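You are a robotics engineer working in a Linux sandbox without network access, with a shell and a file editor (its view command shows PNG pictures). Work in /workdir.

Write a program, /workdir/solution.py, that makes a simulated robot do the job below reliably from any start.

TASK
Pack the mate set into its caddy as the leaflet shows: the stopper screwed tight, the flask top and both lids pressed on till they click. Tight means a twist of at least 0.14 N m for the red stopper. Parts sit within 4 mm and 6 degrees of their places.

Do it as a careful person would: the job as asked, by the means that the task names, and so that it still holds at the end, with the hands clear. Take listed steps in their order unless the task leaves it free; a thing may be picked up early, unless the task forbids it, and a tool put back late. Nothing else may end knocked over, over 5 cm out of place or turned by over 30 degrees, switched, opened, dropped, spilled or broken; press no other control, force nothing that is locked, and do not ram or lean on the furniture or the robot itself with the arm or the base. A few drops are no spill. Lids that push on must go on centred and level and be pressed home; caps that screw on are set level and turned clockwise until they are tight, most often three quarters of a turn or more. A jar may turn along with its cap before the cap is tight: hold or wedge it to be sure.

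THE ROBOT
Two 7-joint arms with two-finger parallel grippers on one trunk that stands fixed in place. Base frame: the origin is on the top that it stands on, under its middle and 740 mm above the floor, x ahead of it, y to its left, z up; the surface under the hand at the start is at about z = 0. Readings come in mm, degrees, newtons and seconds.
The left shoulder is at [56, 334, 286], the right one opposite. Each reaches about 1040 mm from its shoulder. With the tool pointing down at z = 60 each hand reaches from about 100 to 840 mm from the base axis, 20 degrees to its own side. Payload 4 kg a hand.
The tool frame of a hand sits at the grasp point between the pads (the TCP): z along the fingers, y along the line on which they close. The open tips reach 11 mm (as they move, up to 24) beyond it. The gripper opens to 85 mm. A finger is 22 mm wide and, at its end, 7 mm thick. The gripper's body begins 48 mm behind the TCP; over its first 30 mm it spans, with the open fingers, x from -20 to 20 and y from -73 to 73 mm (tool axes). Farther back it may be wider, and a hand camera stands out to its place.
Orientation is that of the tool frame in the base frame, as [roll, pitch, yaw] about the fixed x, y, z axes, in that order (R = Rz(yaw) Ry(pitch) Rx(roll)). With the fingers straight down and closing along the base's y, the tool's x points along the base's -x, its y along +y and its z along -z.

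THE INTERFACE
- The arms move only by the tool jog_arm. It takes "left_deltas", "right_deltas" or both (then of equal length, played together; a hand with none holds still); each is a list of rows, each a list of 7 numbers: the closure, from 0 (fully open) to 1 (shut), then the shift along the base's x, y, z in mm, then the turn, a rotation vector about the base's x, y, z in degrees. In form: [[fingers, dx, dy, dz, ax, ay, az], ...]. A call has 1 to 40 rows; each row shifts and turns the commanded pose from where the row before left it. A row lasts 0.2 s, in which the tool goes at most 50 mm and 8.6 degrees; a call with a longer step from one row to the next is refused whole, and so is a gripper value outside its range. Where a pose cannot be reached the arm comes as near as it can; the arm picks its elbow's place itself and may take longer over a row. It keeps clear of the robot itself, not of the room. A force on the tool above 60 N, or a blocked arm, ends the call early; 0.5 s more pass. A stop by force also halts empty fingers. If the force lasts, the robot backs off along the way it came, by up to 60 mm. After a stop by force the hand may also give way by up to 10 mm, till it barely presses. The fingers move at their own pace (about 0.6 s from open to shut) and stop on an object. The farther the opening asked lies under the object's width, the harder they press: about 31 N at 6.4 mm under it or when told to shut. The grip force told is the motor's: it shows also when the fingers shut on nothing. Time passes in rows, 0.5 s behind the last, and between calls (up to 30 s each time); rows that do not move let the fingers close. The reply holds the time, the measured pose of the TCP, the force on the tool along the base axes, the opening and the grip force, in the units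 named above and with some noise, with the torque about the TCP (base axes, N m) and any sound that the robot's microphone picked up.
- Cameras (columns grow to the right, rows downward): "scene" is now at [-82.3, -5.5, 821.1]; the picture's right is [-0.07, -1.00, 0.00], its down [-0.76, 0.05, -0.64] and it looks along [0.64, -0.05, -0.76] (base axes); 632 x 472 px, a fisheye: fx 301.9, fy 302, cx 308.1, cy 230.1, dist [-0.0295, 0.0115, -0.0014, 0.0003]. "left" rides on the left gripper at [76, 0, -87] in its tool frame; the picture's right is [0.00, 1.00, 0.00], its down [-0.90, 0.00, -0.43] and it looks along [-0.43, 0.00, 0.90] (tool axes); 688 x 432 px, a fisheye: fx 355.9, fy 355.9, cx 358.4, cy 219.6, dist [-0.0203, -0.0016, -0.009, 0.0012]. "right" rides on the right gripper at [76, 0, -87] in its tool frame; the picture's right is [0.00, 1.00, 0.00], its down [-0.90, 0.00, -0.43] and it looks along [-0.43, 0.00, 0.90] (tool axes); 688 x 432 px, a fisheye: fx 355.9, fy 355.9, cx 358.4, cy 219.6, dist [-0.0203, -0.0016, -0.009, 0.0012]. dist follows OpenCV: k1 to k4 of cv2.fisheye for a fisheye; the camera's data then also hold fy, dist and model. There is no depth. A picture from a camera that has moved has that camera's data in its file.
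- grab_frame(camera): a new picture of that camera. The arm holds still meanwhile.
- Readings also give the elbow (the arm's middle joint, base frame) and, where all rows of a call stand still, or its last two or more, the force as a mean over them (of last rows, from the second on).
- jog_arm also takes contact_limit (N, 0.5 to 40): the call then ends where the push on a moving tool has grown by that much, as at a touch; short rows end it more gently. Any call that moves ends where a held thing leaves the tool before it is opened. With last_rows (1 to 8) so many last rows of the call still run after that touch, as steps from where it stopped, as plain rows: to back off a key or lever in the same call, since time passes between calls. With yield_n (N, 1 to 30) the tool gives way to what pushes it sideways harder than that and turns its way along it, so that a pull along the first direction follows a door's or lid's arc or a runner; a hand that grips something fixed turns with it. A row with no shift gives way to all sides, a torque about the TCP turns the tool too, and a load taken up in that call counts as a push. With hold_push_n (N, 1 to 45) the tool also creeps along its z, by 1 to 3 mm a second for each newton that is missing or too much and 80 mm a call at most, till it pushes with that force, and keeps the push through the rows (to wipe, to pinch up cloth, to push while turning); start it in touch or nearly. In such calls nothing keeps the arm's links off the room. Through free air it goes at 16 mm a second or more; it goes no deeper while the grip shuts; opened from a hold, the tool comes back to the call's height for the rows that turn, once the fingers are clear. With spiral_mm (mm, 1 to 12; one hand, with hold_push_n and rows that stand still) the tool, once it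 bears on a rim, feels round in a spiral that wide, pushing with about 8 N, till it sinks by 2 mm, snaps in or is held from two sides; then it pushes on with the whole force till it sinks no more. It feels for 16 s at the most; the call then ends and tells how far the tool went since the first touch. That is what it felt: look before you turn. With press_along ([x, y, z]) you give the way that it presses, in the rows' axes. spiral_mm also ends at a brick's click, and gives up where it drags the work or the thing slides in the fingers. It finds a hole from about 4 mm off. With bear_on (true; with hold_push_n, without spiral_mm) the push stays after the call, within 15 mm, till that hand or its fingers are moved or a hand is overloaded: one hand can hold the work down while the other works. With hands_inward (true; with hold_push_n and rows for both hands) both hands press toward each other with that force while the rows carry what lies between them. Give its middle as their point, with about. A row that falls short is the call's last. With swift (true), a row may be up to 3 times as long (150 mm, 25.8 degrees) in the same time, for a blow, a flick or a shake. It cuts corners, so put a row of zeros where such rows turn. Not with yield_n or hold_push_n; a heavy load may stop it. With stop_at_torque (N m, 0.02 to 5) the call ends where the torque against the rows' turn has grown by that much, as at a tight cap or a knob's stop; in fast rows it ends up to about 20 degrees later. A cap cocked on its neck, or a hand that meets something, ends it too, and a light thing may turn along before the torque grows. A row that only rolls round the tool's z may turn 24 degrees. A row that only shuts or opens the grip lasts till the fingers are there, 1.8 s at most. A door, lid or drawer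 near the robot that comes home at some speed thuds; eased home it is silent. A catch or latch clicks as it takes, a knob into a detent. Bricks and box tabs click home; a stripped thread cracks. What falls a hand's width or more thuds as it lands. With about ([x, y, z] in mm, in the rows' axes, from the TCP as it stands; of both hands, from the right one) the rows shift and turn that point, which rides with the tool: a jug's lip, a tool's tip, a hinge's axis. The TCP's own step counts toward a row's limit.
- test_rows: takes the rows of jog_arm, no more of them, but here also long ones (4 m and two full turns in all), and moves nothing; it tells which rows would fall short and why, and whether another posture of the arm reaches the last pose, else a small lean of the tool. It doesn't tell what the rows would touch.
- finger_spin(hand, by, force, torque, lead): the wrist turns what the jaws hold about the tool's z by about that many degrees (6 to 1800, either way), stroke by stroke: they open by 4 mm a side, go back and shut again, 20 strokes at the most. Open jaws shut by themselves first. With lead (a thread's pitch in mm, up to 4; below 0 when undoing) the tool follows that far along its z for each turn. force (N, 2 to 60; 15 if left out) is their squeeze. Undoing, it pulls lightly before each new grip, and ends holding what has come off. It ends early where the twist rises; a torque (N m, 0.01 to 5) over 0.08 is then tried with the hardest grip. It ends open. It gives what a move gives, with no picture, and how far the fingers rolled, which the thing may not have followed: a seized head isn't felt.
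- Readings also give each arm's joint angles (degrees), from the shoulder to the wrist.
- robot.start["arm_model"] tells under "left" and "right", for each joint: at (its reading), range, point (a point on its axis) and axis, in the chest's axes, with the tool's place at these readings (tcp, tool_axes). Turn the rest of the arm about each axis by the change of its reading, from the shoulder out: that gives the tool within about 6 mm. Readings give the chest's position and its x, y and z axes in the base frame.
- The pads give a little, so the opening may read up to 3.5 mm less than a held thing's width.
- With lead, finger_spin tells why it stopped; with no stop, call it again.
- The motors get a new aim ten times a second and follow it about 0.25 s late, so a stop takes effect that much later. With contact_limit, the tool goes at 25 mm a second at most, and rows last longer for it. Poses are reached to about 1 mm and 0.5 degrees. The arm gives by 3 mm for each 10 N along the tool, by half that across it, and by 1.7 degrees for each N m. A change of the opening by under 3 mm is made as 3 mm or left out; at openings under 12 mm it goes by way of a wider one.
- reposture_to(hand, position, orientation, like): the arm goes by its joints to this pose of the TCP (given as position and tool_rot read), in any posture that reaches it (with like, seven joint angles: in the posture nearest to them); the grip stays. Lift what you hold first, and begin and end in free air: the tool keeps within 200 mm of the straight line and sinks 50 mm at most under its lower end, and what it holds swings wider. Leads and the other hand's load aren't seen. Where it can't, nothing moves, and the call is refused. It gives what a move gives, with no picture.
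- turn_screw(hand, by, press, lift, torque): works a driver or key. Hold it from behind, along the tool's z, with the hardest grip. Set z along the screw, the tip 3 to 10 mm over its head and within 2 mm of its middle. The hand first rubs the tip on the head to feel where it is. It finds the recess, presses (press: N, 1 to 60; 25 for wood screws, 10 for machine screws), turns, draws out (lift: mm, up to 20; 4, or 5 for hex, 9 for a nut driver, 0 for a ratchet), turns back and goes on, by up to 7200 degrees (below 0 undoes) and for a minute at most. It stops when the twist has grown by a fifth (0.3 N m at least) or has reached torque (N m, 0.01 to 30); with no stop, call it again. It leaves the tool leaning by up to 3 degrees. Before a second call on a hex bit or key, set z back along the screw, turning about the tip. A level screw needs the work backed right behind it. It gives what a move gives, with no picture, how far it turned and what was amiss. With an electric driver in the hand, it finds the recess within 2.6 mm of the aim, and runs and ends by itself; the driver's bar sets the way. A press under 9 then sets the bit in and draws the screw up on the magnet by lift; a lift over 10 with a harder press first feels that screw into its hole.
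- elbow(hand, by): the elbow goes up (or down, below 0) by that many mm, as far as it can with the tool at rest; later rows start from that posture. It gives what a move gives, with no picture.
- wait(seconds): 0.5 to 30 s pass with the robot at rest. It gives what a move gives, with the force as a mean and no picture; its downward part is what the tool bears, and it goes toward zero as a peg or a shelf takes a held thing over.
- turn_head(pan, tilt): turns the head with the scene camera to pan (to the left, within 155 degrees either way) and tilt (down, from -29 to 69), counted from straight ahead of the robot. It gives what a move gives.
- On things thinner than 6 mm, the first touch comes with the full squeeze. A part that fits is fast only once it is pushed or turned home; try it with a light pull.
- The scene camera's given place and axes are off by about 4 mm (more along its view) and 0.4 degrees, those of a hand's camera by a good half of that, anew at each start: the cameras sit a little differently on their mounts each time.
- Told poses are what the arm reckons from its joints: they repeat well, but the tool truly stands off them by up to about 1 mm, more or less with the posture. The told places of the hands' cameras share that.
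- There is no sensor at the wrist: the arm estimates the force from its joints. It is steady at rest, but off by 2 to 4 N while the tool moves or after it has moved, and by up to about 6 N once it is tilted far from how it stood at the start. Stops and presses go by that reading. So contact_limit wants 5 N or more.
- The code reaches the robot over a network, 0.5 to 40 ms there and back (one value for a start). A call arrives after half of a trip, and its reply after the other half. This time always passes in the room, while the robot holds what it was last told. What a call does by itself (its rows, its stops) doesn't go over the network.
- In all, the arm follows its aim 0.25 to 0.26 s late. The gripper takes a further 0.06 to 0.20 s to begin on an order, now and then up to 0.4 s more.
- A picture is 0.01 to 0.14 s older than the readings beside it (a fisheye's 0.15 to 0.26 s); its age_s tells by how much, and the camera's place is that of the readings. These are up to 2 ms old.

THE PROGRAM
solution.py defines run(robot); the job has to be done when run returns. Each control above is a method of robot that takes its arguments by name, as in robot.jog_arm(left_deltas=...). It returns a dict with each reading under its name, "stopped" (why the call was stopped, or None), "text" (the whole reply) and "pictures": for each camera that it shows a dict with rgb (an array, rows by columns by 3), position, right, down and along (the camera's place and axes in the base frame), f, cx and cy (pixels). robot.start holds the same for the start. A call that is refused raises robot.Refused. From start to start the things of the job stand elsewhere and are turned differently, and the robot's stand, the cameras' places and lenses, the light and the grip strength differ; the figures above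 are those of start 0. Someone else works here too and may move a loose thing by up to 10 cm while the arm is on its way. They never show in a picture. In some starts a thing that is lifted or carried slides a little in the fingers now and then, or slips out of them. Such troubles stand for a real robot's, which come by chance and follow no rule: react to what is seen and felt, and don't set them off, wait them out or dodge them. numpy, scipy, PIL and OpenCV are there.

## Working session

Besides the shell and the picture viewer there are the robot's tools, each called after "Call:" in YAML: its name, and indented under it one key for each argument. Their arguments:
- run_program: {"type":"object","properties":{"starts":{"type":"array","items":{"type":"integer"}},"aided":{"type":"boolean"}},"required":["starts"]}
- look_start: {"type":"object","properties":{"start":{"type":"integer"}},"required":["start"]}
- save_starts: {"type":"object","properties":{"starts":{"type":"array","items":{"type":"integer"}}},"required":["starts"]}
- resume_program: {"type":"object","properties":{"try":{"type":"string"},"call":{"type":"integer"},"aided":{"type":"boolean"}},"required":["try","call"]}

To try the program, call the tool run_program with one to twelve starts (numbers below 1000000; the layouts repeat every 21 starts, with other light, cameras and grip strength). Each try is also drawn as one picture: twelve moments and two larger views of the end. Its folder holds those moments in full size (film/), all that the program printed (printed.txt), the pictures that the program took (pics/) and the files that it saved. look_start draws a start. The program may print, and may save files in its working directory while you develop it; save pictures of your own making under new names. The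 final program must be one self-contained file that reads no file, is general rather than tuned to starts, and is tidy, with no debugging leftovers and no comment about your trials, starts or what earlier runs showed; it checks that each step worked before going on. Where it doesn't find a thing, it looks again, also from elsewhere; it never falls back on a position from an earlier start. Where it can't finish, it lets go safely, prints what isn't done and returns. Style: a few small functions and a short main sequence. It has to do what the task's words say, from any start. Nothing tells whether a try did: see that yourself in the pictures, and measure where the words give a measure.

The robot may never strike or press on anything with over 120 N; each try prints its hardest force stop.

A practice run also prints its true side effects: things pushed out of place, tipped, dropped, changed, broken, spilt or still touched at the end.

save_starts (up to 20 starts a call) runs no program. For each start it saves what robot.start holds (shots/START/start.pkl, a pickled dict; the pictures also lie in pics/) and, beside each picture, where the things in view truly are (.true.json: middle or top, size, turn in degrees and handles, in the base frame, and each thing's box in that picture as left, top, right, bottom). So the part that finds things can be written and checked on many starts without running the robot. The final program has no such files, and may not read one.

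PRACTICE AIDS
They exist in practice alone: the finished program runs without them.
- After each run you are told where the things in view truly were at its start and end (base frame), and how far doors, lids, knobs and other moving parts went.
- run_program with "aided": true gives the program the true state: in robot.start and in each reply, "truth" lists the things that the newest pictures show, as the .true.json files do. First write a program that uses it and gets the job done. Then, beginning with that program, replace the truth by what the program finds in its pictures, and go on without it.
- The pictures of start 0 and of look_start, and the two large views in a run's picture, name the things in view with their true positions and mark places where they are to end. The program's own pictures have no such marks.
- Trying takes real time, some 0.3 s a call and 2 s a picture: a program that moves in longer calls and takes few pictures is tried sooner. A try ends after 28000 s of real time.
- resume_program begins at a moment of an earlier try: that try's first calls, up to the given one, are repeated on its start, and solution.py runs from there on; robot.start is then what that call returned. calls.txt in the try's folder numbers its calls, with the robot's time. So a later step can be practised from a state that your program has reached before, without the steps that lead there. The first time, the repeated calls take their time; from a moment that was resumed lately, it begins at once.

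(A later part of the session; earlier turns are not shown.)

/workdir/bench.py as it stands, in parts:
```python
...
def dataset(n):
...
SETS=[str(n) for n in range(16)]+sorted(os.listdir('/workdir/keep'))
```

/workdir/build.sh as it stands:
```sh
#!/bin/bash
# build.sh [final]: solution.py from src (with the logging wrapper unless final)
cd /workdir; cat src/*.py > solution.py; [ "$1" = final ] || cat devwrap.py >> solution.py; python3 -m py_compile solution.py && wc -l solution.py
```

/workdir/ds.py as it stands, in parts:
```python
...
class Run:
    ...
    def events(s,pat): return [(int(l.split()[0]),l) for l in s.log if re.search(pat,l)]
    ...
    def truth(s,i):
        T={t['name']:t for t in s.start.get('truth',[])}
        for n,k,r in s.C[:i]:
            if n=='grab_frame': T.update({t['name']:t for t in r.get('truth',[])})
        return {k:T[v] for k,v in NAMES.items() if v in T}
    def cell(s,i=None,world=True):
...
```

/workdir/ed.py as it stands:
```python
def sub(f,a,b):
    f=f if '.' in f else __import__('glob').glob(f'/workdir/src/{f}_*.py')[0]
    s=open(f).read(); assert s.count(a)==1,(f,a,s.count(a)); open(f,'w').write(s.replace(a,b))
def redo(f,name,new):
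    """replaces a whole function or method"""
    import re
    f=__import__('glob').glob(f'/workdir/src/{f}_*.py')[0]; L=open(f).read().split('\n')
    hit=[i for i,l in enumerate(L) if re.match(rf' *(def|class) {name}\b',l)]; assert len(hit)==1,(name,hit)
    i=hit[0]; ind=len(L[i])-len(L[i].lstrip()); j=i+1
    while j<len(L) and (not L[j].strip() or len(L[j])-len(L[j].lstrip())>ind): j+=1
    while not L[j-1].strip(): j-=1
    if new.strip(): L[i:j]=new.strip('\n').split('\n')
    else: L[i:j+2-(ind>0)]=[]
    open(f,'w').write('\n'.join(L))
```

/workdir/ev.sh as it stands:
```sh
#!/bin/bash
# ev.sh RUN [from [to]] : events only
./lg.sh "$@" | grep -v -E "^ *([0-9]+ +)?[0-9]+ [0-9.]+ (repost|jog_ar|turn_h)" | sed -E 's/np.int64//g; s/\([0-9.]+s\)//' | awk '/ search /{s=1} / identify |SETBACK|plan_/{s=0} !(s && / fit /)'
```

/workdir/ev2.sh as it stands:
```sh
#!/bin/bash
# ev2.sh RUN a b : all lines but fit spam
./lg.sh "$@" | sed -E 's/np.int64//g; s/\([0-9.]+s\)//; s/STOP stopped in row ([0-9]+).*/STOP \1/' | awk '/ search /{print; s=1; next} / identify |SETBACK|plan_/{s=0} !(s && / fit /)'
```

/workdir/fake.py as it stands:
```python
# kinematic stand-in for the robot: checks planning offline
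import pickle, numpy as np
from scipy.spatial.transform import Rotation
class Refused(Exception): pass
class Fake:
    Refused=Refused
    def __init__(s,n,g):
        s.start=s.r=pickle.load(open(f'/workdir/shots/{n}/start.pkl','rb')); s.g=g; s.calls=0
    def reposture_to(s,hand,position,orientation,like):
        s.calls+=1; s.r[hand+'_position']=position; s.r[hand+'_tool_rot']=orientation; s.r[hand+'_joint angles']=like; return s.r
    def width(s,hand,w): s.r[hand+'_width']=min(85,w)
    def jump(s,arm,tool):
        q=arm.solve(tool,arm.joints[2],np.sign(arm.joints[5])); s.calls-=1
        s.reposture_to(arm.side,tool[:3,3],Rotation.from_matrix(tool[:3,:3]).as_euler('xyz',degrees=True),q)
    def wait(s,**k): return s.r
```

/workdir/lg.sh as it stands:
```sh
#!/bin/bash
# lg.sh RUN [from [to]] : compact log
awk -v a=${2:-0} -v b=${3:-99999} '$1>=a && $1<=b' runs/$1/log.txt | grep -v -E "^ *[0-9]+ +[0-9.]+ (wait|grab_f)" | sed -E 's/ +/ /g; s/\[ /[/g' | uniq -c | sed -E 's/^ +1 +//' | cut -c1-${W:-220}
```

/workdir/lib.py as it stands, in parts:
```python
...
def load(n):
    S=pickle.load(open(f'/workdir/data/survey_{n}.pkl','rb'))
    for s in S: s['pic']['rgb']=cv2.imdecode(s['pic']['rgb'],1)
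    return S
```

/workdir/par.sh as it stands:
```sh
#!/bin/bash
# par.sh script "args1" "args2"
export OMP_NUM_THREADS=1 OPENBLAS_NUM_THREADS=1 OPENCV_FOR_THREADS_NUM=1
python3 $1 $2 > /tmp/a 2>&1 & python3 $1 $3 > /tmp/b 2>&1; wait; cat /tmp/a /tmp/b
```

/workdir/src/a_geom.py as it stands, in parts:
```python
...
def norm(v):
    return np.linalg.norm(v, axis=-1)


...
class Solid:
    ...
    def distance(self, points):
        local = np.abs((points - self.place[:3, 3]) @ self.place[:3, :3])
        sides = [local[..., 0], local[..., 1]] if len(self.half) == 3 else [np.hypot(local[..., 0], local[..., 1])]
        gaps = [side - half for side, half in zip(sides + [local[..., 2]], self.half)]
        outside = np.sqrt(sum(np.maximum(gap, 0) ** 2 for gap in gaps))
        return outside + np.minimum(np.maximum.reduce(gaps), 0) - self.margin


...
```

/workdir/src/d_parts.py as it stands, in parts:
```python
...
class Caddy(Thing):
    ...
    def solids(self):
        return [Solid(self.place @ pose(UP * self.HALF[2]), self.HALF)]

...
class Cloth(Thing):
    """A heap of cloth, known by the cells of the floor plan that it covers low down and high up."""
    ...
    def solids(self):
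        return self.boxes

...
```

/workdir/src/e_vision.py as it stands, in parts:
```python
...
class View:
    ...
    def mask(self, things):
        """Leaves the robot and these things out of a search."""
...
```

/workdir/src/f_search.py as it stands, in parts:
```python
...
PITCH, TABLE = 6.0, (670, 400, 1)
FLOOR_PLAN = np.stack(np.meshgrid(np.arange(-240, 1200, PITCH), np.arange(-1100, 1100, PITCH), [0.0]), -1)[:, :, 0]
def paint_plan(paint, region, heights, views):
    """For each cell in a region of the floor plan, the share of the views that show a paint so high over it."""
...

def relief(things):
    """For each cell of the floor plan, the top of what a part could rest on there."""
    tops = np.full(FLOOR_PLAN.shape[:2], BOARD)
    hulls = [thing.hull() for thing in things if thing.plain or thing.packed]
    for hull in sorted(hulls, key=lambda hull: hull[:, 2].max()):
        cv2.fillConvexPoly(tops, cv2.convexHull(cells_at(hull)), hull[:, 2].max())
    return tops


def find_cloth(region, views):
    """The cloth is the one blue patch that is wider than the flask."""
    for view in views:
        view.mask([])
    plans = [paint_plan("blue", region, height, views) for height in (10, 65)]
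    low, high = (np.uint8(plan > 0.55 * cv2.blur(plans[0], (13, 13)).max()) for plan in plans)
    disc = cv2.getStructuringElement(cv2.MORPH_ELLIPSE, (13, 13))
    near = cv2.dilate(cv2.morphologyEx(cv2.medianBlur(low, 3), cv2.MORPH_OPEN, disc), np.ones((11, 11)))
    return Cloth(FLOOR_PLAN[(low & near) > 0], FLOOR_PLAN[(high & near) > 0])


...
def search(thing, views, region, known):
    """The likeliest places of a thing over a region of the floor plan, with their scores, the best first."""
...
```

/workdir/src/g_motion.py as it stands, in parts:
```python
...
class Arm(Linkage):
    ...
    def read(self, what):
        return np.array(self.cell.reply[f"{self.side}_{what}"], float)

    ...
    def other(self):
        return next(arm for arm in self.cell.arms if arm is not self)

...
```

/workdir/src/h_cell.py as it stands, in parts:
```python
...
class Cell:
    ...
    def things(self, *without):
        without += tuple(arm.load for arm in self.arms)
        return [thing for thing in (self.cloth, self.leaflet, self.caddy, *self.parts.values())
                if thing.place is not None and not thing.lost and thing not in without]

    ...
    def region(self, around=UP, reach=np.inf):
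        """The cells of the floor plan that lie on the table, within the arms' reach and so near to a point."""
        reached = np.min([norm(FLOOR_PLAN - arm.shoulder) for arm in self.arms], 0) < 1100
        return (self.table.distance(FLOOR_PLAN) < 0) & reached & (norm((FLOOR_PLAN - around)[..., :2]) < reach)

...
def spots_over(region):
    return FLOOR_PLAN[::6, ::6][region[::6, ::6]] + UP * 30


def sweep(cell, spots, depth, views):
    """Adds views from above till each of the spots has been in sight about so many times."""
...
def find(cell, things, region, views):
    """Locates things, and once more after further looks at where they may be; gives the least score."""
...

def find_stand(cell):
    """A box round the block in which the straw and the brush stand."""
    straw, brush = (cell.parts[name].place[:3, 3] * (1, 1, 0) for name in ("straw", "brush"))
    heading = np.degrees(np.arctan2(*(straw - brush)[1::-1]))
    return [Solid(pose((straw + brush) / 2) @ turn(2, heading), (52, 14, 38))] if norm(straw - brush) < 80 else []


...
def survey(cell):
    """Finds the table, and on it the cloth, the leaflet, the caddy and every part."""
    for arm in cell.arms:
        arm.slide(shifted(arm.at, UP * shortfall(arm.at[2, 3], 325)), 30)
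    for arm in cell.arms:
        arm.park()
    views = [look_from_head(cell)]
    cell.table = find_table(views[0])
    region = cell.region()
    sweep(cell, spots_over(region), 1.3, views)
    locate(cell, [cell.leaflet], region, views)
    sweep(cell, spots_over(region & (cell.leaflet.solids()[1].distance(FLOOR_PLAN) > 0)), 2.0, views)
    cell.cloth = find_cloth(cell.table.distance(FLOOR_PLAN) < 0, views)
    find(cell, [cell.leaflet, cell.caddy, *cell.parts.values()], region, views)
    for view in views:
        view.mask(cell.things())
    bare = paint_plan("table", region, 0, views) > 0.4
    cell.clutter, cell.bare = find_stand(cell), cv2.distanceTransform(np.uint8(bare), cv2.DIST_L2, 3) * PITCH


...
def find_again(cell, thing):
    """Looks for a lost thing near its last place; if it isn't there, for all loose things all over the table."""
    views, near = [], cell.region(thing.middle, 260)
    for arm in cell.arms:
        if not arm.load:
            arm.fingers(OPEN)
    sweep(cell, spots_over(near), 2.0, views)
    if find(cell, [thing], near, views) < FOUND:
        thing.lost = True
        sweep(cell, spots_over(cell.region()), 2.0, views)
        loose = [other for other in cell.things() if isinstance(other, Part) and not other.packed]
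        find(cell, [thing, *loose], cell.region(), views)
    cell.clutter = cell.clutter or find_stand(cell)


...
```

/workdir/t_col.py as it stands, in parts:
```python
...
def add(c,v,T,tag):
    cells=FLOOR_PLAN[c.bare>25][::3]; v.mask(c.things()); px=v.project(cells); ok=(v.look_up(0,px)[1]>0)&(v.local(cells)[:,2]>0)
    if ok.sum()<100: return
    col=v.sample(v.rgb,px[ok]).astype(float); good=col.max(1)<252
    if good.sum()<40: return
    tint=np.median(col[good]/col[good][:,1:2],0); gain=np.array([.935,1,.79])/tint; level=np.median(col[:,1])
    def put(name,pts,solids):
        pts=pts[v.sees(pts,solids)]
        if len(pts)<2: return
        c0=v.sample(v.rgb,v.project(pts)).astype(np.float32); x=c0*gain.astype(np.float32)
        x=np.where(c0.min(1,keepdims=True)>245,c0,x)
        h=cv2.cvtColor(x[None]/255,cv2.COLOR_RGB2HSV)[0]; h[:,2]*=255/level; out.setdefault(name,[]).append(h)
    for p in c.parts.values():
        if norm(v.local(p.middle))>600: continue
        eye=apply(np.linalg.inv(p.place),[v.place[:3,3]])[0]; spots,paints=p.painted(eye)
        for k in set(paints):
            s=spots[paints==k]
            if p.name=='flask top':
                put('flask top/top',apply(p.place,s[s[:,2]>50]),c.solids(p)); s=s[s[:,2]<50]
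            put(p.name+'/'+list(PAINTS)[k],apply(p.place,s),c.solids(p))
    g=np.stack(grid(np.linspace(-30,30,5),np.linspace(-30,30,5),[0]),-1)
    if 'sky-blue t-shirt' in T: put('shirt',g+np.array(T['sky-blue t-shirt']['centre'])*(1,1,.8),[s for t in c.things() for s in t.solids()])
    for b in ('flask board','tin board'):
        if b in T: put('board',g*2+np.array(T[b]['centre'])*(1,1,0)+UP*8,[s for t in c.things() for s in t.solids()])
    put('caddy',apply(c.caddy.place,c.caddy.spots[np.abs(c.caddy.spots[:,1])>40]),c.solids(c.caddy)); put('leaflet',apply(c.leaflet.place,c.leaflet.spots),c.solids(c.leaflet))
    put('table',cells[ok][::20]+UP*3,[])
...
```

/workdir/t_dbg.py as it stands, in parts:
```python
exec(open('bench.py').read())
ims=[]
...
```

View /workdir/v/a.png

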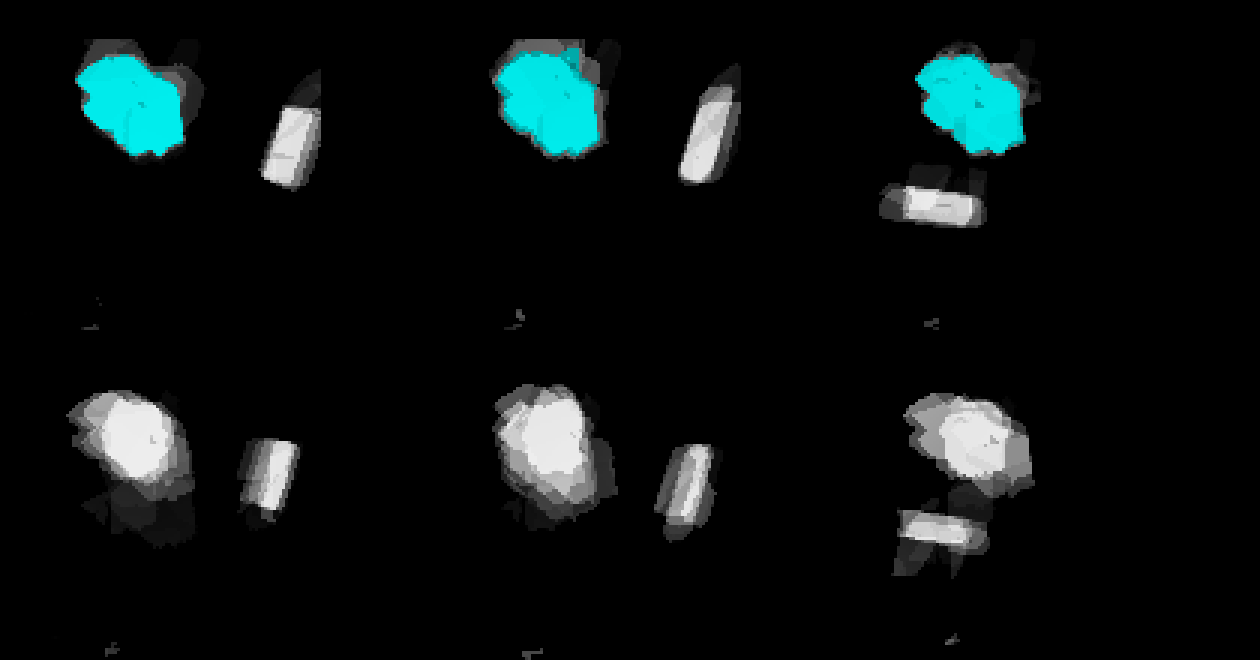

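View /workdir/v/b.png

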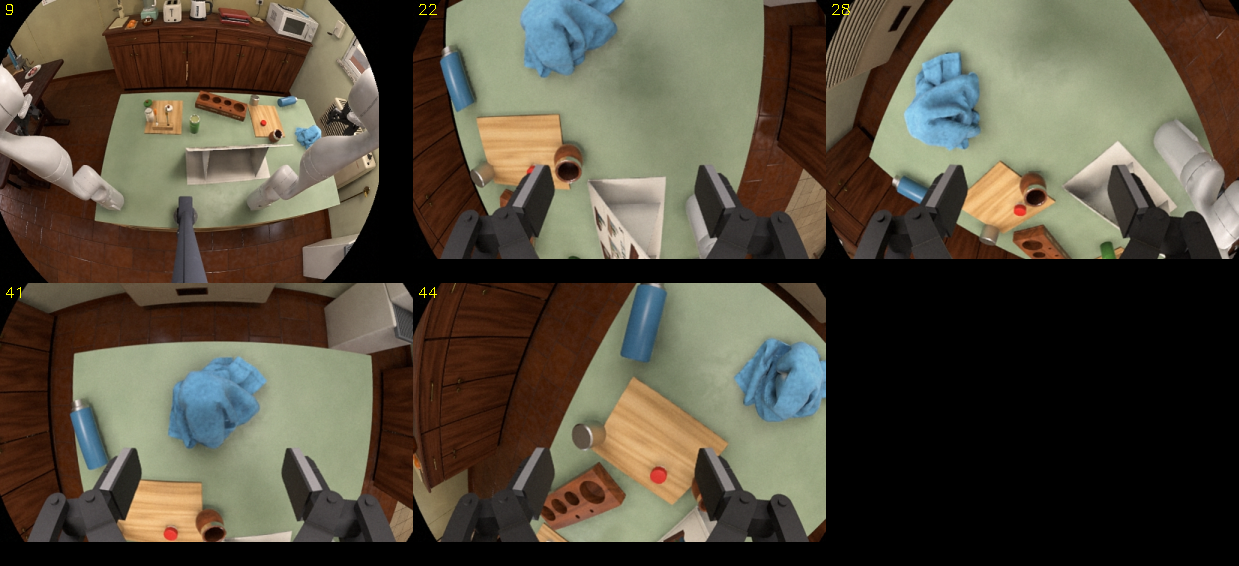

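```bash
cd /workdir && cat > t_cloth.py <<'EOF'
exec(open('bench.py').read())
out=[]
for n in SETS[int(sys.argv[1])::2]:
    c,V,T=dataset(n); reg=c.table.distance(FLOOR_PLAN)<0
    sub=[V]
    if not n.isdigit():
        R=Run(n); first=[i for i,l in R.events(' search caddy')][0]; sub=[[v for v in V if v.call<=first],V]
        TT={}
        for _,k,r in R.C:
            if isinstance(r,dict): TT.update({t['name']:t for t in r.get('truth') or []})
        cl=TT.get('sky-blue t-shirt')
    else: cl=load(n)[-1]['truth'].get('sky-blue t-shirt')
    for v in V: v.mask([])
    o=[]
    for W in sub:
        p=paint_plan('blue',reg,10,W); low=np.uint8(p>0.55*cv2.blur(p,(13,13)).max())
        d=cv2.distanceTransform(cv2.medianBlur(low,3),cv2.DIST_L2,3)*PITCH
        isc=norm((FLOOR_PLAN-cl['centre'])[...,:2])<130 if cl else np.zeros(d.shape,bool)
        o.append(f"{d[isc].max(initial=0):.0f}/{d[~isc].max():.0f}")
    out.append(n.replace('_start',':')+('' if cl else '*')+' '+','.join(o))
print(' | '.join(out))
EOF
./par.sh t_cloth.py 0 1
```

```text
0 79/8 | 2* 0/39 | 4 77/6 | 6 86/34 | 8 75/0 | 10* 0/40 | 12 74/0 | 14 77/17 | 020:0 85/11,85/11 | 020:13 85/6,85/6 | 020:2 77/0,77/0 | 020:4 80/14,80/14 | 025:10 74/34,74/34 | 025:12 88/6,88/6 | 025:16 85/8,85/8 | 025:18 82/6,82/6 | 025:5 83/6,83/6 | 025:7 82/11,82/11 | 026:10 75/34,75/34 | 026:21 88/11,88/11 | 026:23 74/6,74/6 | 026:25 80/14,80/14 | 026:31 75/29,75/29 | 026:36 86/31,86/31 | 027:19 86/34,86/34 | 027:24 79/0,74/8 | 027:31 85/34,85/34 | 027:36 75/29,78/31 | 027:44 84/6,84/6 | 027:51 86/23,74/16 | 030:63 82/16,81/14 | 030:65 74/6,74/6 | 030:67 80/17,85/16 | 030:69 74/45,77/39 | 030:71 75/6,75/6 | 030:73 84/34,84/34
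1 86/34 | 3 81/0 | 5 83/0 | 7 82/16 | 9* 0/44 | 11 79/0 | 13 80/0 | 15 77/31 | 020:1 85/31,85/31 | 020:15 80/34,80/34 | 020:3 74/0,74/0 | 020:9 77/16,77/16 | 025:11 77/17,77/17 | 025:14 78/17,78/17 | 025:17 77/11,77/11 | 025:19 79/34,79/34 | 025:6 75/31,75/31 | 025:8 86/0,86/0 | 026:19 79/34,79/34 | 026:22 83/29,83/29 | 026:24 80/17,80/17 | 026:30 74/11,74/11 | 026:34 82/11,82/11 | 026:40 79/34,79/34 | 027:22 79/28,75/29 | 027:30 89/20,74/14 | 027:34 82/11,82/6 | 027:42 88/16,88/16 | 027:46 80/6,80/0 | 027:6 85/34,84/34 | 030:64 74/34,74/34 | 030:66 83/14,83/16 | 030:68 82/8,80/6 | 030:70 83/20,80/8 | 030:72 86/20,86/16 | 030:74 87/8,87/11
```

```bash
cd /workdir && cat > /tmp/e1.py <<'EOF'
exec(open('/workdir/ed.py').read())
sub('f',"""    disc = cv2.getStructuringElement(cv2.MORPH_ELLIPSE, (13, 13))
    near = cv2.dilate(cv2.morphologyEx(cv2.medianBlur(low, 3), cv2.MORPH_OPEN, disc), np.ones((11, 11)))
    return Cloth(FLOOR_PLAN[(low & near) > 0], FLOOR_PLAN[(high & near) > 0])
""","""    near = inset(inset(cv2.medianBlur(low, 3)) < 58) < 105
    return Cloth(FLOOR_PLAN[near & (low > 0)], FLOOR_PLAN[near & (high > 0)])
""")
sub('f','''def relief(things):''','''def inset(cells):
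    """How far each cell of the floor plan lies inside a patch of cells."""
    return cv2.distanceTransform(np.uint8(cells), cv2.DIST_L2, 3) * PITCH


def relief(things):''')
sub('f','"""The cloth is the one blue patch that is wider than the flask."""','"""The cloth is the one blue patch that is over twice as wide as the flask."""')
sub('h',"""    bare = paint_plan("table", region, 0, views) > 0.4
    cell.clutter, cell.bare = find_stand(cell), cv2.distanceTransform(np.uint8(bare), cv2.DIST_L2, 3) * PITCH
""","""    cell.clutter, cell.bare = find_stand(cell), inset(paint_plan("table", region, 0, views) > 0.4)
""")
sub('h',"""    sweep(cell, spots_over(region & (cell.leaflet.solids()[1].distance(FLOOR_PLAN) > 0)), 2.0, views)
    cell.cloth = find_cloth(cell.table.distance(FLOOR_PLAN) < 0, views)
    find(cell, [cell.leaflet, cell.caddy, *cell.parts.values()], region, views)
""","""    find_anywhere(cell, [cell.leaflet, cell.caddy, *cell.parts.values()], views)
""")
sub('h',"""        sweep(cell, spots_over(cell.region()), 2.0, views)
        loose = [other for other in cell.things() if isinstance(other, Part) and not other.packed]
        find(cell, [thing, *loose], cell.region(), views)
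""","""        loose = [other for other in cell.things() if isinstance(other, Part) and not other.packed]
        find_anywhere(cell, [thing, *loose], views)
""")
sub('h','''def find_stand(cell):''','''def find_anywhere(cell, things, views):
    """Looks all over the table, and finds on it the cloth and these things."""
    sweep(cell, spots_over(cell.region() & (cell.leaflet.solids()[1].distance(FLOOR_PLAN) > 0)), 2.0, views)
    cell.cloth = find_cloth(cell.table.distance(FLOOR_PLAN) < 0, views)
    find(cell, things, cell.region(), views)


def find_stand(cell):''')
EOF
python /tmp/e1.py && ./build.sh && cat > t_dbg.py <<'EOF'
exec(open('bench.py').read())
for n in ('030_start69','030_start64','030_start65','030_start71','030_start73','2'):
    c,V,T=dataset(n); reg=c.table.distance(FLOOR_PLAN)<0
    cl=find_cloth(reg,V[:8]); print(n,[(b.place[:2,3],b.half) for b in cl.boxes], [(b.place[:2,3],b.half) for b in c.clutter[1:]])
EOF
python t_dbg.py; grep -h "plan_move white tin\|identify white tin\|SETBACK" runs/030_start63/log.txt | cut -c1-170; ./ev.sh 030_start71 235 290 | grep -v search | cut -c1-170
```

```text
1870 solution.py
030_start69 [(array([ 381., -773.]), array([91., 97., 45.])), (array([ 360.3, -778.6]), array([ 84.5,  56.4, 115. ]))] [(array([ 509.2, -736.1]), array([242.2,  87. ,  45. ])), (array([ 468.6, -734.9]), array([197.6,  59.9, 115. ]))]
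030_start64 [(array([ 385. , -775.2]), array([115. ,  70.7,  45. ])), (array([ 381.8, -766. ]), array([ 93. ,  51.6, 115. ]))] [(array([ 385. , -775.2]), array([115. ,  70.7,  45. ])), (array([ 381.8, -766. ]), array([ 93. ,  51.6, 115. ]))]
030_start65 [(array([1110.,   25.]), array([97., 76., 45.])), (array([1061.5,   35. ]), array([ 46.9,  67.3, 115. ]))] [(array([1110.,   25.]), array([97., 76., 45.])), (array([1074.,   40.]), array([ 62.,  44., 115.]))]
030_start71 [(array([ 385.5, -276.5]), array([108.7,  76.9,  45. ])), (array([ 373.2, -266.2]), array([ 64.4,  71. , 115. ]))] [(array([ 385.5, -276.5]), array([108.7,  76.9,  45. ])), (array([ 373.2, -266.2]), array([ 64.4,  71. , 115. ]))]
030_start73 [(array([1107.,   25.]), array([97., 79., 45.])), (array([1077.1,   10.6]), array([ 74.2,  78.4, 115. ]))] [(array([1107.,   25.]), array([97., 79., 45.])), (array([1082.2,   12.5]), array([ 71.2,  73.8, 115. ]))]
2 [] [(array([230.5, 109. ]), array([52., 14., 38.]))]
 225  521.1   plan_move white tin left (110, 0) h28 cost 0.8 DRAW (14.5s)
 233  546.6   identify white tin [824.8 485.6  23.3] T90 err[ 0.8 -1.4  1.3] t90 share 0.82 like 0.64 (1.9s)
 233  546.6   plan_move white tin left (110, 0) h28 cost 0.8 DRAW (12.9s)
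 245  583.5   plan_move white tin left (105, 0) h35 cost 4.8 SPARE [ 235.5 -171.5   22. ] (11.3s)
 255  611.0   identify white tin [754.7 556.4  23.8] T91 err[ 0.7 -0.6  1.8] t90 share 0.83 like 0.68 (2.1s)
 255  611.0   plan_move white tin left (105, 0) h35 cost 4.8 SPARE [ 235.5 -171.5   22. ] (11.7s)
 277  664.1   plan_move white tin right (125, 180) h30 cost 4.6 SPARE [ 235.5 -171.5   22. ] (14.3s)
 288  700.0   identify white tin [ 205.6 -202.4   22.7] T90 err[-0.4 -0.4  0.7] t90 share 0.83 like 0.68 (2.3s)
 288  700.0   plan_move white tin right (125, 180) h30 cost 4.6 SPARE [ 235.5 -171.5   22. ] (15.8s)
 306  743.9   plan_move white tin right (125, 180) h30 cost 4.6 SPARE [ 235.5 -171.5   22. ] (14.6s)
 314  770.5   identify white tin [ 204.6 -200.1   21.6] T88 err[-0.4 -1.1 -0.4] t90 share 0.71 like 0.62 (1.8s)
 314  770.5   plan_move white tin right (125, 180) h30 cost 4.6 SPARE [ 235.5 -171.5   22. ] (14.1s)
 332  813.8 SETBACK the white tin gets no nearer to its place
 332  813.8   plan_move white tin left (125, 0) h30 cost 4.6 SPARE [ 235.5 -171.5   22. ] (13.6s)
 343  852.3   identify white tin [ 208.4 -204.2   23.6] T90 err[-0.6 -1.2  1.6] t90 share 0.77 like 0.68 (2.1s)
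 343  852.3   plan_move white tin left (88, 180) h41 cost 3.6 SPARE [ 215.1 -241.    22. ] (9.8s)
 363  897.0   plan_move white tin right (37, 180) h75 cost 2.6  (3.9s)
 374  922.8   identify white tin [ 204.3 -199.9   22.1] T90 err[-0.7  0.1  0.1] t90 share 0.73 like 0.66 (1.9s)
 374  922.8   plan_move white tin right (50, 180) h73 cost 2.9  (2.9s)
237 526.4 fit caddy v1 share 0.98 [552.3 258.6 22.9] T0 err[0.3 0.6 -0.1] t0 
237 526.4 seen_at_seat white tin False False [521.7 242.8 55.8] T0 err[-0.3 -0.2 0.8] t0 like 0.38 off [0.2 0.8 1.2] 
237 526.4 SETBACK the white tin doesn't seem to sit right
237 526.4 plan_move white tin left (0, 0) h69 cost 1.0 
246 544.3 fit caddy v2 share 0.98 [552. 258.7 22.4] T0 err[0. 0.7 -0.6] t0 
246 544.3 seen_at_seat white tin True True [521.4 243.3 55.9] T0 err[-0.6 0.3 0.9] t0 like 0.63 off [0.1 0.1 1.9] 
246 544.3 plan_move green tin left (25, 180) h70 cost 1.2 
257 563.0 identify green tin [454.5 530.8 58.3] T0 err[-0.5 -0.2 0.3] t0 share 0.87 like 0.49 
257 563.0 plan_move green tin left (25, 180) h70 cost 1.2 
262 574.9 fit green tin v3 share 0.82 [454.6 530.9 58.4] T0 err[-0.4 -0.1 0.4] t0 
268 583.9 measure_grip green tin share 0.90 grip [27.7 -0. 63.9] was [27.8 0. 63.7] tilted 0.2 [454.6 531.5 108.6] T0 err[-0.4 0.5 0.6] t0 
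273 592.8 measure_grip green tin share 0.84 grip [28. -0.1 63.9] was [27.7 -0. 63.9] tilted 0.3 [587.7 245. 129.7] T0 err[0.7 -0. -0.3] t0 
273 592.8 fit caddy v1 share 0.97 [552.4 257.9 22.4] T0 err[0.4 -0.1 -0.6] t0 
276 595.7 measure_grip green tin share 0.83 grip [28.4 -0. 63.7] was [27.7 -0. 63.9] tilted 0.4 [587.6 245.3 103.7] T0 err[-0.4 0.3 -0.3] t1 
276 595.7 fit caddy v2 share 0.95 [552.3 258.1 22.4] T0 err[0.3 0.1 -0.6] t0 
282 604.8 fit caddy v1 share 0.99 [552.2 258.4 22.4] T0 err[0.2 0.4 -0.6] t0 
282 604.8 seen_at_seat green tin True True [587.4 244.6 62.3] T1 err[-0.6 -0.4 0.3] t0 like 0.45 off [1.2 1. 0.8] 
282 604.8 plan_move green lid left (25, 180) h43 cost 3.7 /workdir/src/f_search.py:29: RuntimeWarning: overflow encountered in multiply
  return cv2.distanceTransform(np.uint8(cells), cv2.DIST_L2, 3) * PITCH
```

```bash
cd /workdir && grep -n "press" runs/030_start65/log.txt | cut -c1-150 | sed -n 8,24p; grep -h "HEARD" runs/030_*/log.txt | sed -E 's/.*(jog_ar|repost|finger|wait) +([^ ]*>)?([a-z_]+>[a-z_]+) .*HEARD/\3/' | sort | uniq -c; ./ev.sh 030_start70 0 999 | grep -B4 -A8 "white lid isn" | cut -c1-170
```

```text
351: 256  575.9 jog_ar pack>press l p[442.3 314.6 229.3] F[-3.4  0.4 23.9] w0.0 HEARD snap
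352: 257  577.2 jog_ar pack>press l p[442.2 314.7 229.3] F[-3.5  0.5 29.8] w0.0
353: 258  578.7 jog_ar pack>press>slide l p[440.9 314.6 290.6] F[-2.5 -0.4  1. ] w0.0
554: 412  913.3 jog_ar pack>press>fingers l p[476.2 220.8 203.2] F[-0.1  0.   3.4] w0.0
555: 413  916.0 repost press>go>travel>hop l p[499.9 271.  216.7] F[-2.7  0.2  1.7] w0.0 q[ 7 23  0 94  0 62 52]
556: 414  917.3 jog_ar pack>press>slide l p[498.5 270.9 164.3] F[-1.7 -0.4  1.9] w0.0
557: 415  919.0 jog_ar pack>press>feel l p[499.4 270.8 155.5] F[-2.7 -0.4  2.4] w0.0 STOP stopped in row 5 (left hand): the force on the tool changed 
558: 416  920.3 jog_ar pack>press l p[499.3 270.8 155.5] F[-2.3 -0.3  8.8] w0.0
559: 417  921.6 jog_ar pack>press l p[499.7 270.7 155.4] F[-4.3  0.  16.6] w0.0
560: 418  922.9 jog_ar pack>press l p[500.3 270.6 155.5] F[-6.4  0.2 24.1] w0.0
561: 419  924.2 jog_ar pack>press l p[500.5 270.7 155.4] F[-7.  -0.5 29.3] w0.0
562: 420  925.7 jog_ar pack>press>slide l p[498.8 271.  215.5] F[-1.5 -0.8  1.4] w0.0
611: 455  982.5 jog_ar pack>press>fingers l p[567.  220.6 205.4] F[-0.5  1.1  1.7] w0.0
612: 456  984.0 repost press>go>travel>hop l p[555.2 230.7 203.1] F[-1.5 -1.   1.7] w0.0 q[11 32  0 83  0 65 19]
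613: 457  985.3 jog_ar pack>press>slide l p[555.8 230.6 150.3] F[-1.9 -0.6  2.9] w0.0
614: 458  987.1 jog_ar pack>press>feel l p[556.3 230.2 140.4] F[-1.3 -0.2  4.3] w0.0 STOP stopped in row 5 (left hand): the force on the tool changed 
615: 459  988.4 jog_ar pack>press l p[556.2 230.1 140.3] F[-1.   0.   9.8] w0.0
      1 lower>feel snap
     31 pack>press snap
      1 press>feel snap
      1 travel>hop thud
332 683.9 fit caddy v1 share 0.96 [509.4 -72.1 22.3] T0 err[0.4 -0.1 -0.7] t0 
332 683.9 seen_at_seat green lid True True [535.7 -44.4 115.2] T1 err[0.7 -0.4 -1.8] t0 like 0.65 off [0.2 0.2 -1.8] 
342 699.2 plan_move white lid right (0, 0) h42 cost 2.0 
351 716.3 search white lid v2 [0.45, 0.43, 0.34, 0.32] [235. 218.3 20.7] T4 err[-1. 1.3 -1.3] t0 
351 716.3 SETBACK the white lid isn't where it was
364 736.2 search white lid v3 [0.72, 0.57] [238.6 215.5 23.2] T5 err[2.6 -1.5 1.2] t0 
364 736.2 plan_move white lid right (0, 0) h42 cost 2.0 
374 759.0 search white lid v2 [0.63, 0.5, 0.41, 0.26] [235.2 217.6 19.4] T5 err[-0.8 0.6 -2.6] t0 
374 759.0 identify white lid [236.2 217.1 21.3] T1 err[0.2 0.1 -0.7] t0 share 0.82 like 0.59 
374 759.0 plan_move white lid right (0, 0) h42 cost 2.0 
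378 765.4 fit white lid v3 share 0.77 [236.3 217.1 21.4] T1 err[0.3 0.1 -0.6] t0 
384 773.8 measure_grip white lid share 0.85 grip [-1.4 -0. 42.3] was [-0.9 0. 42. ] tilted 0.4 [236.5 216.5 71.3] T1 err[0.5 0.5 -1.7] t0 
389 780.2 measure_grip white lid share 0.82 grip [-1. -0.1 41.9] was [-1.4 -0. 42.3] tilted 0.1 [510.2 -106.5 147.2] T1 err[0.2 0.5 -0.8] t1 
```

```bash
cd /workdir && ./ev2.sh 030_start65 385 421 | cut -c1-175; for d in runs/030_*; do echo $(basename $d) $(grep -c "HEARD snap" $d/log.txt) $(grep "HEARD snap" $d/log.txt | sed -E 's/.*F\[(.*)\] w.*/\1/' | awk '{printf "%s ", $3}'); done
```

```text
386 870.0 search green lid v2 [0.69, 0.46, 0.27, 0.23] [241.3 270.9 21.4] T3 err[0.3 -0.1 -0.6] t0 
386 870.0 identify green lid [241.3 270.7 21.7] T0 err[0.3 -0.3 -0.3] t0 share 0.83 like 0.69 
386 870.0 plan_move green lid left (37, 180) h40 cost 3.9 
387 876.7 jog_ar move>pick>reach_for>fingers l p[273.9 238.1 88.8] F[-2.7 -0.6 2.3] w33.6
388 880.4 repost reach_for>go>travel>hop l p[278.9 234.1 97.8] F[-0.5 0.2 0.4] w33.9 q[33 37 1 112 7 66 -53]
389 884.0 repost reach_for>go>travel>hop l p[282.2 231.3 108.4] F[-2.2 -0.5 1.9] w33.6 q[32 37 -1 111 8 69 6]
391 885.0 fit green lid v3 share 0.83 [241.3 270.8 21.7] T0 err[0.3 -0.2 -0.3] t0 
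392 886.3 jog_ar move>pick>reach_for>slide l p[271.6 240.8 88.5] F[-0.8 -0.6 3.6] w33.6
393 889.1 jog_ar move>pick>reach_for>slide l p[250.1 263.1 47.7] F[-1.8 -0.8 2.2] w33.6
394 890.6 jog_ar move>pick>reach_for>fingers l p[250. 263. 48.] F[-2.7 -0.9 3.5] w15.6
395 892.3 jog_ar pack>move>pick>slide l p[250.3 262.7 97.2] F[-1.8 1.6 1.6] w15.6
397 893.3 measure_grip green lid share 0.78 grip [14.3 -0. 39.5] was [14.5 0. 39.4] tilted 1.0 [241.2 271.2 70.8] T1 err[0.2 0.2 -0.2] t0 
398 896.6 repost carry>go>travel>hop l p[371.6 261.6 320.4] F[-1.2 -0.5 1.6] w15.6 q[30 14 -4 95 22 92 45]
399 898.3 repost carry>go>travel>hop l p[494. 260.6 303.6] F[-2. 0.7 2.2] w15.6 q[33 19 -1 96 39 74 66]
400 900.6 jog_ar put>insert>line_up>slide l p[493.8 260.5 187.8] F[-1.6 -0.8 3. ] w15.6
402 901.6 measure_grip green lid share 0.83 grip [14.9 0. 38.4] was [14.3 -0. 39.5] tilted 0.1 [499.5 270.3 162.3] T2 err[-0.5 -1.7 0.3] t2 
402 901.6 fit caddy v1 share 0.99 [520. 237.8 23.1] T0 err[0. -1.2 0.1] t0 
402 901.6 fit green tin v1 share 0.74 [499.8 270.1 63.1] T1 err[0.8 -1.9 1.1] t0 
403 903.2 jog_ar put>insert>line_up>slide l p[494.1 261.4 160.7] F[-0.8 -0.6 2.8] w15.6
405 904.2 measure_grip green lid share 0.84 grip [14.9 0. 38.4] was [14.3 -0. 39.5] tilted 0.2 [499.2 271.5 135.3] T1 err[0.2 -1.5 0.3] t1 
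405 904.2 fit caddy v2 share 0.99 [520.2 237.8 23.3] T0 err[0.2 -1.2 0.3] t0 
405 904.2 fit green tin v2 share 0.83 [499.3 270. 63.3] T1 err[0.3 -2. 1.3] t0 
406 905.8 jog_ar put>insert>line_up>slide l p[494.9 261.4 155.5] F[-0.5 -0.3 2.2] w15.6
407 907.4 jog_ar put>insert>lower>feel l p[495.4 260.8 143.7] F[-2.4 -0.7 4.2] w15.6 STOP 5
408 908.7 jog_ar put>insert>let_go>fingers l p[495.4 260.8 143.7] F[-2.3 -0.5 3.4] w27.9
409 910.6 jog_ar put>insert>let_go>slide l p[476.2 220.5 203.5] F[-0.3 0.1 3.3] w27.9
411 911.6 fit caddy v1 share 0.95 [520.1 237.9 23.3] T0 err[0.1 -1.1 0.3] t0 
411 911.6 seen_at_seat green lid True True [499.5 271.2 117.8] T1 err[0.5 -0.8 0.8] t0 like 0.58 off [-0.3 0.5 -0.4] 
412 913.3 jog_ar pack>press>fingers l p[476.2 220.8 203.2] F[-0.1 0. 3.4] w0.0
413 916.0 repost press>go>travel>hop l p[499.9 271. 216.7] F[-2.7 0.2 1.7] w0.0 q[7 23 0 94 0 62 52]
414 917.3 jog_ar pack>press>slide l p[498.5 270.9 164.3] F[-1.7 -0.4 1.9] w0.0
415 919.0 jog_ar pack>press>feel l p[499.4 270.8 155.5] F[-2.7 -0.4 2.4] w0.0 STOP 5
416 920.3 jog_ar pack>press l p[499.3 270.8 155.5] F[-2.3 -0.3 8.8] w0.0
417 921.6 jog_ar pack>press l p[499.7 270.7 155.4] F[-4.3 0. 16.6] w0.0
418 922.9 jog_ar pack>press l p[500.3 270.6 155.5] F[-6.4 0.2 24.1] w0.0
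419 924.2 jog_ar pack>press l p[500.5 270.7 155.4] F[-7. -0.5 29.3] w0.0
420 925.7 jog_ar pack>press>slide l p[498.8 271. 215.5] F[-1.5 -0.8 1.4] w0.0
420 925.7 plan_move white lid left (12, 180) h42 cost 2.4 
421 929.8 jog_ar move>inspect>look_round>fingers l p[498.8 271. 215.2] F[-1.6 -0.8 1.6] w85.2
030_start63 3 18.4 19.1 15.8
030_start64 3 17.1 24.5 17.8
030_start65 3 23.9 2.4 29.3
030_start66 3 20.5 22.2 17.7
030_start67 3 21.8 24.9 25.1
030_start68 3 21.1 23.1 24.4
030_start69 0
030_start70 3 18.5 21.8 25.8
030_start71 3 21. 17.6 13.5
030_start72 3 16.1 24.5 27.
030_start73 3 21.5 11.4 23.2
030_start74 3 19.8 18.9 -1.2
```

```bash
cd /workdir && cat > t_dbg.py <<'EOF'
exec(open('bench.py').read())
for name in sorted(os.listdir('keep')):
    if not name.startswith(('027','030')): continue
    R=Run(name); T=R.truth(9999); o=[]
    for k in('flask top','green lid','white lid'): o.append(f"{T[k]['foot_top_z']} t{T[k]['tilt']}")
    print(name,*o,T['green tin']['foot_top_z'])
R=Run('030_start65')
for i in (407,415,416): print(R.C[i-1][2]['text'][:900]); print()
for i in R.pics:
    if 400<i<470: print(i,R.truth(i)['green lid'])
EOF
python t_dbg.py | cut -c1-900 | head -60
```

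```text
027_start19 [152.0, 205.0] t0 [102.0, 130.0] t0 [87.0, 115.0] t0 [12.0, 112.0]
027_start22 [152.0, 205.0] t0 [102.0, 130.0] t0 [87.0, 115.0] t0 [12.0, 112.0]
027_start24 [152.0, 205.0] t0 [102.0, 130.0] t0 [87.0, 115.0] t0 [12.0, 112.0]
027_start30 [152.0, 205.0] t0 [102.0, 130.0] t0 [87.0, 115.0] t0 [12.0, 112.0]
027_start31 [0.0, 63.0] t11 [8.0, 36.0] t0 [0.0, 28.0] t0 [0.0, 100.0]
027_start34 [152.0, 205.0] t0 [102.0, 130.0] t0 [87.0, 115.0] t0 [12.0, 112.0]
027_start36 [152.0, 205.0] t0 [102.0, 130.0] t0 [87.0, 115.0] t0 [12.0, 112.0]
027_start42 [152.0, 205.0] t0 [102.0, 130.0] t0 [87.0, 115.0] t0 [12.0, 112.0]
027_start44 [152.0, 205.0] t0 [-740.0, -712.0] t180 [8.0, 36.0] t0 [12.0, 112.0]
027_start46 [152.0, 205.0] t0 [102.0, 130.0] t0 [87.0, 115.0] t0 [12.0, 112.0]
027_start51 [152.0, 205.0] t0 [102.0, 130.0] t0 [87.0, 115.0] t0 [12.0, 112.0]
027_start6 [152.0, 205.0] t0 [102.0, 130.0] t0 [87.0, 115.0] t0 [12.0, 112.0]
030_start63 [152.0, 205.0] t0 [102.0, 130.0] t0 [87.0, 115.0] t0 [12.0, 112.0]
030_start64 [152.0, 205.0] t0 [102.0, 130.0] t0 [87.0, 115.0] t0 [12.0, 112.0]
030_start65 [152.0, 205.0] t0 [103.0, 131.0] t0 [87.0, 115.0] t0 [12.0, 112.0]
030_start66 [152.0, 205.0] t0 [102.0, 130.0] t0 [87.0, 115.0] t0 [12.0, 112.0]
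030_start67 [152.0, 205.0] t0 [102.0, 130.0] t0 [87.0, 115.0] t0 [12.0, 112.0]
030_start68 [152.0, 205.0] t0 [102.0, 130.0] t0 [87.0, 115.0] t0 [12.0, 112.0]
030_start69 [0.0, 64.0] t12 [0.0, 39.0] t13 [8.0, 36.0] t0 [0.0, 100.0]
030_start70 [152.0, 205.0] t0 [102.0, 130.0] t0 [87.0, 115.0] t0 [12.0, 112.0]
030_start71 [152.0, 205.0] t0 [102.0, 130.0] t0 [87.0, 115.0] t0 [12.0, 112.0]
030_start72 [152.0, 205.0] t0 [102.0, 130.0] t0 [87.0, 115.0] t0 [12.0, 112.0]
030_start73 [152.0, 205.0] t0 [102.0, 130.0] t0 [87.0, 115.0] t0 [12.0, 112.0]
030_start74 [152.0, 205.0] t0 [102.0, 130.0] t0 [87.0, 115.0] t0 [12.0, 112.0]
clock: 907.4
left_position: [495.4, 260.8, 143.7]
left_tool_rot: [-179.7, 36.5, -114.8]
left_wrist_force: [-2.4, -0.7, 4.2]
left_torque: [-0.31, -0.23, -0.04]
left_width: 15.6
left_grasp_force: 38.9
left_joint angles: [33.5, 33.2, 0.2, 108.0, 45.9, 54.8, 49.0]
left_elbow: [254.9, 207.0, 638.1]
right_position: [226.4, -614.9, 372.5]
right_tool_rot: [172.4, -6.4, -9.5]
right_wrist_force: [-2.3, -0.6, 0.3]
right_torque: [0.28, -0.41, -0.23]
right_width: 84.9
right_grasp_force: 0.0
right_joint angles: [-55.5, -5.1, 4.0, 100.2, 0.4, 75.0, 49.5]
right_elbow: [35.0, -302.9, 705.0]
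left joints allow a turn about the tool's z of: [140.0, -330.0]
chest position: [0.1, 0.0, 285.8]
chest axes: [[1.0, 0.0, 0.0], [0.0, 1.0, 0.0], [0.0, 0.0, 1.0]]
head pan, tilt: [0.0, 58.0]
stopped in row 5 (left hand): the force on the tool changed by as much as was asked; the commanded pose now lies on the row's lin

clock: 919.0
left_position: [499.4, 270.8, 155.5]
left_tool_rot: [-179.9, -0.1, -59.9]
left_wrist_force: [-2.7, -0.4, 2.4]
left_torque: [0.19, -0.52, 0.02]
left_width: 0.0
left_grasp_force: 28.9
left_joint angles: [7.0, 27.6, -0.8, 100.4, 0.5, 51.8, 52.0]
left_elbow: [254.0, 312.1, 659.0]
right_position: [226.4, -614.9, 372.5]
right_tool_rot: [172.4, -6.4, -9.5]
right_wrist_force: [-2.2, -0.8, 0.2]
right_torque: [0.29, -0.37, -0.22]
```

```bash
cd /workdir && cat > t_dbg.py <<'EOF'
exec(open('bench.py').read())
R=Run('030_start65')
print(R.C[414][2]['text'][-420:])
for i in R.pics:
    if 404<i<440: print(i,R.truth(i)['green lid'])
for name in ('030_start74','030_start73','030_start66'):
  R=Run(name)
  for i,l in R.events('seen_at_seat (green|white) lid|seen_at_seat flask top'):
    p=re.search(r'seat (.*?) (True|False)',l)[1]; print(name,p,R.truth(i)[p]['foot_top_z'],R.truth(9999)[p]['foot_top_z'])
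EOF
python t_dbg.py | cut -c1-500; grep -B1 -A3 "HEARD snap" runs/030_start74/log.txt | tail -5 | cut -c1-140;  grep -A14 "HEARD snap" runs/030_start74/log.txt | tail -8 | cut -c1-140
```

```text
00.2, 0.4, 75.0, 49.5]
right_elbow: [35.0, -302.9, 705.0]
left joints allow a turn about the tool's z of: [180.0, -290.0]
chest position: [0.1, 0.0, 285.8]
chest axes: [[1.0, 0.0, 0.0], [0.0, 1.0, 0.0], [0.0, 0.0, 1.0]]
head pan, tilt: [0.0, 58.0]
heard: snap
stopped in row 5 (left hand): the force on the tool changed by as much as was asked; the commanded pose now lies on the row's line, as far along as the tool got
405 {'name': 'green tin lid', 'centre': [499.0, 273.0, 135.0], 'size': [54.0, 54.0, 28.0], 'yaw': 68.0, 'tilt': 1, 'foot_top_z': [120.0, 149.0]}
411 {'name': 'green tin lid', 'centre': [499.0, 272.0, 117.0], 'size': [54.0, 54.0, 28.0], 'yaw': 67.0, 'tilt': 0, 'foot_top_z': [103.0, 131.0]}
425 {'name': 'green tin lid', 'centre': [500.0, 272.0, 117.0], 'size': [54.0, 54.0, 28.0], 'yaw': 67.0, 'tilt': 0, 'foot_top_z': [103.0, 131.0]}
429 {'name': 'green tin lid', 'centre': [500.0, 272.0, 117.0], 'size': [54.0, 54.0, 28.0], 'yaw': 67.0, 'tilt': 0, 'foot_top_z': [103.0, 131.0]}
434 {'name': 'green tin lid', 'centre': [500.0, 272.0, 117.0], 'size': [54.0, 54.0, 28.0], 'yaw': 67.0, 'tilt': 0, 'foot_top_z': [103.0, 131.0]}
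030_start74 flask top [153.0, 206.0] [152.0, 205.0]
030_start74 green lid [103.0, 131.0] [102.0, 130.0]
030_start74 white lid [87.0, 115.0] [87.0, 115.0]
030_start73 flask top [153.0, 206.0] [152.0, 205.0]
030_start73 green lid [103.0, 131.0] [102.0, 130.0]
030_start73 white lid [88.0, 116.0] [87.0, 115.0]
030_start66 flask top [153.0, 206.0] [152.0, 205.0]
030_start66 green lid [103.0, 131.0] [102.0, 130.0]
030_start66 white lid [88.0, 116.0] [87.0, 115.0]
 445  978.0 jog_ar put>insert>line_up>slide l p[568.7 125.1 140.1] F[-0.3 -0.7  0.8] w15.7
 446  979.7 jog_ar put>insert>lower>feel l p[568.6 124.9 128. ] F[ 1.3 -1.  -1.2] w15.7 STOP stopped in row 5 (left hand): the force on the 
 447  981.2 jog_ar put>insert>let_go>fingers l p[568.5 125.3 129. ] F[ 0.9 -0.8  0.4] w27.6
 448  983.1 jog_ar put>insert>let_go>slide l p[554.8 129.3 202.8] F[ 0.1 -0.2 -0.1] w27.6
 449  984.1 wait move>put>insert>look 
 451  986.3 jog_ar pack>press>fingers l p[554.7 129.4 202.3] F[-0.1 -0.3 -0.2] w0.0
 452  988.0 repost press>go>travel>hop l p[571.3 124.3 198.6] F[-0.2 -1.  -1.3] w0.0 q[ 22  38   0  73   0  70 -21]
 453  989.3 jog_ar pack>press>slide l p[571.5 124.3 147.7] F[-0.5 -0.3  1.4] w0.0
 454  991.1 jog_ar pack>press>feel l p[572.  123.9 138.8] F[ 1.2 -1.8 -0.7] w0.0 STOP stopped in row 5 (left hand): the force on the tool ch
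 455  992.4 jog_ar pack>press l p[571.8 123.8 138.8] F[ 0.5 -1.4  5.3] w0.0
 456  993.7 jog_ar pack>press l p[572.1 123.7 138.8] F[-1.2 -0.2 11.2] w0.0
 457  995.0 jog_ar pack>press l p[572.4 123.9 138.5] F[-2.1  0.  17.8] w0.0
 458  996.3 jog_ar pack>press l p[573.2 123.8 139. ] F[-3.6  0.5 23.5] w0.0
```

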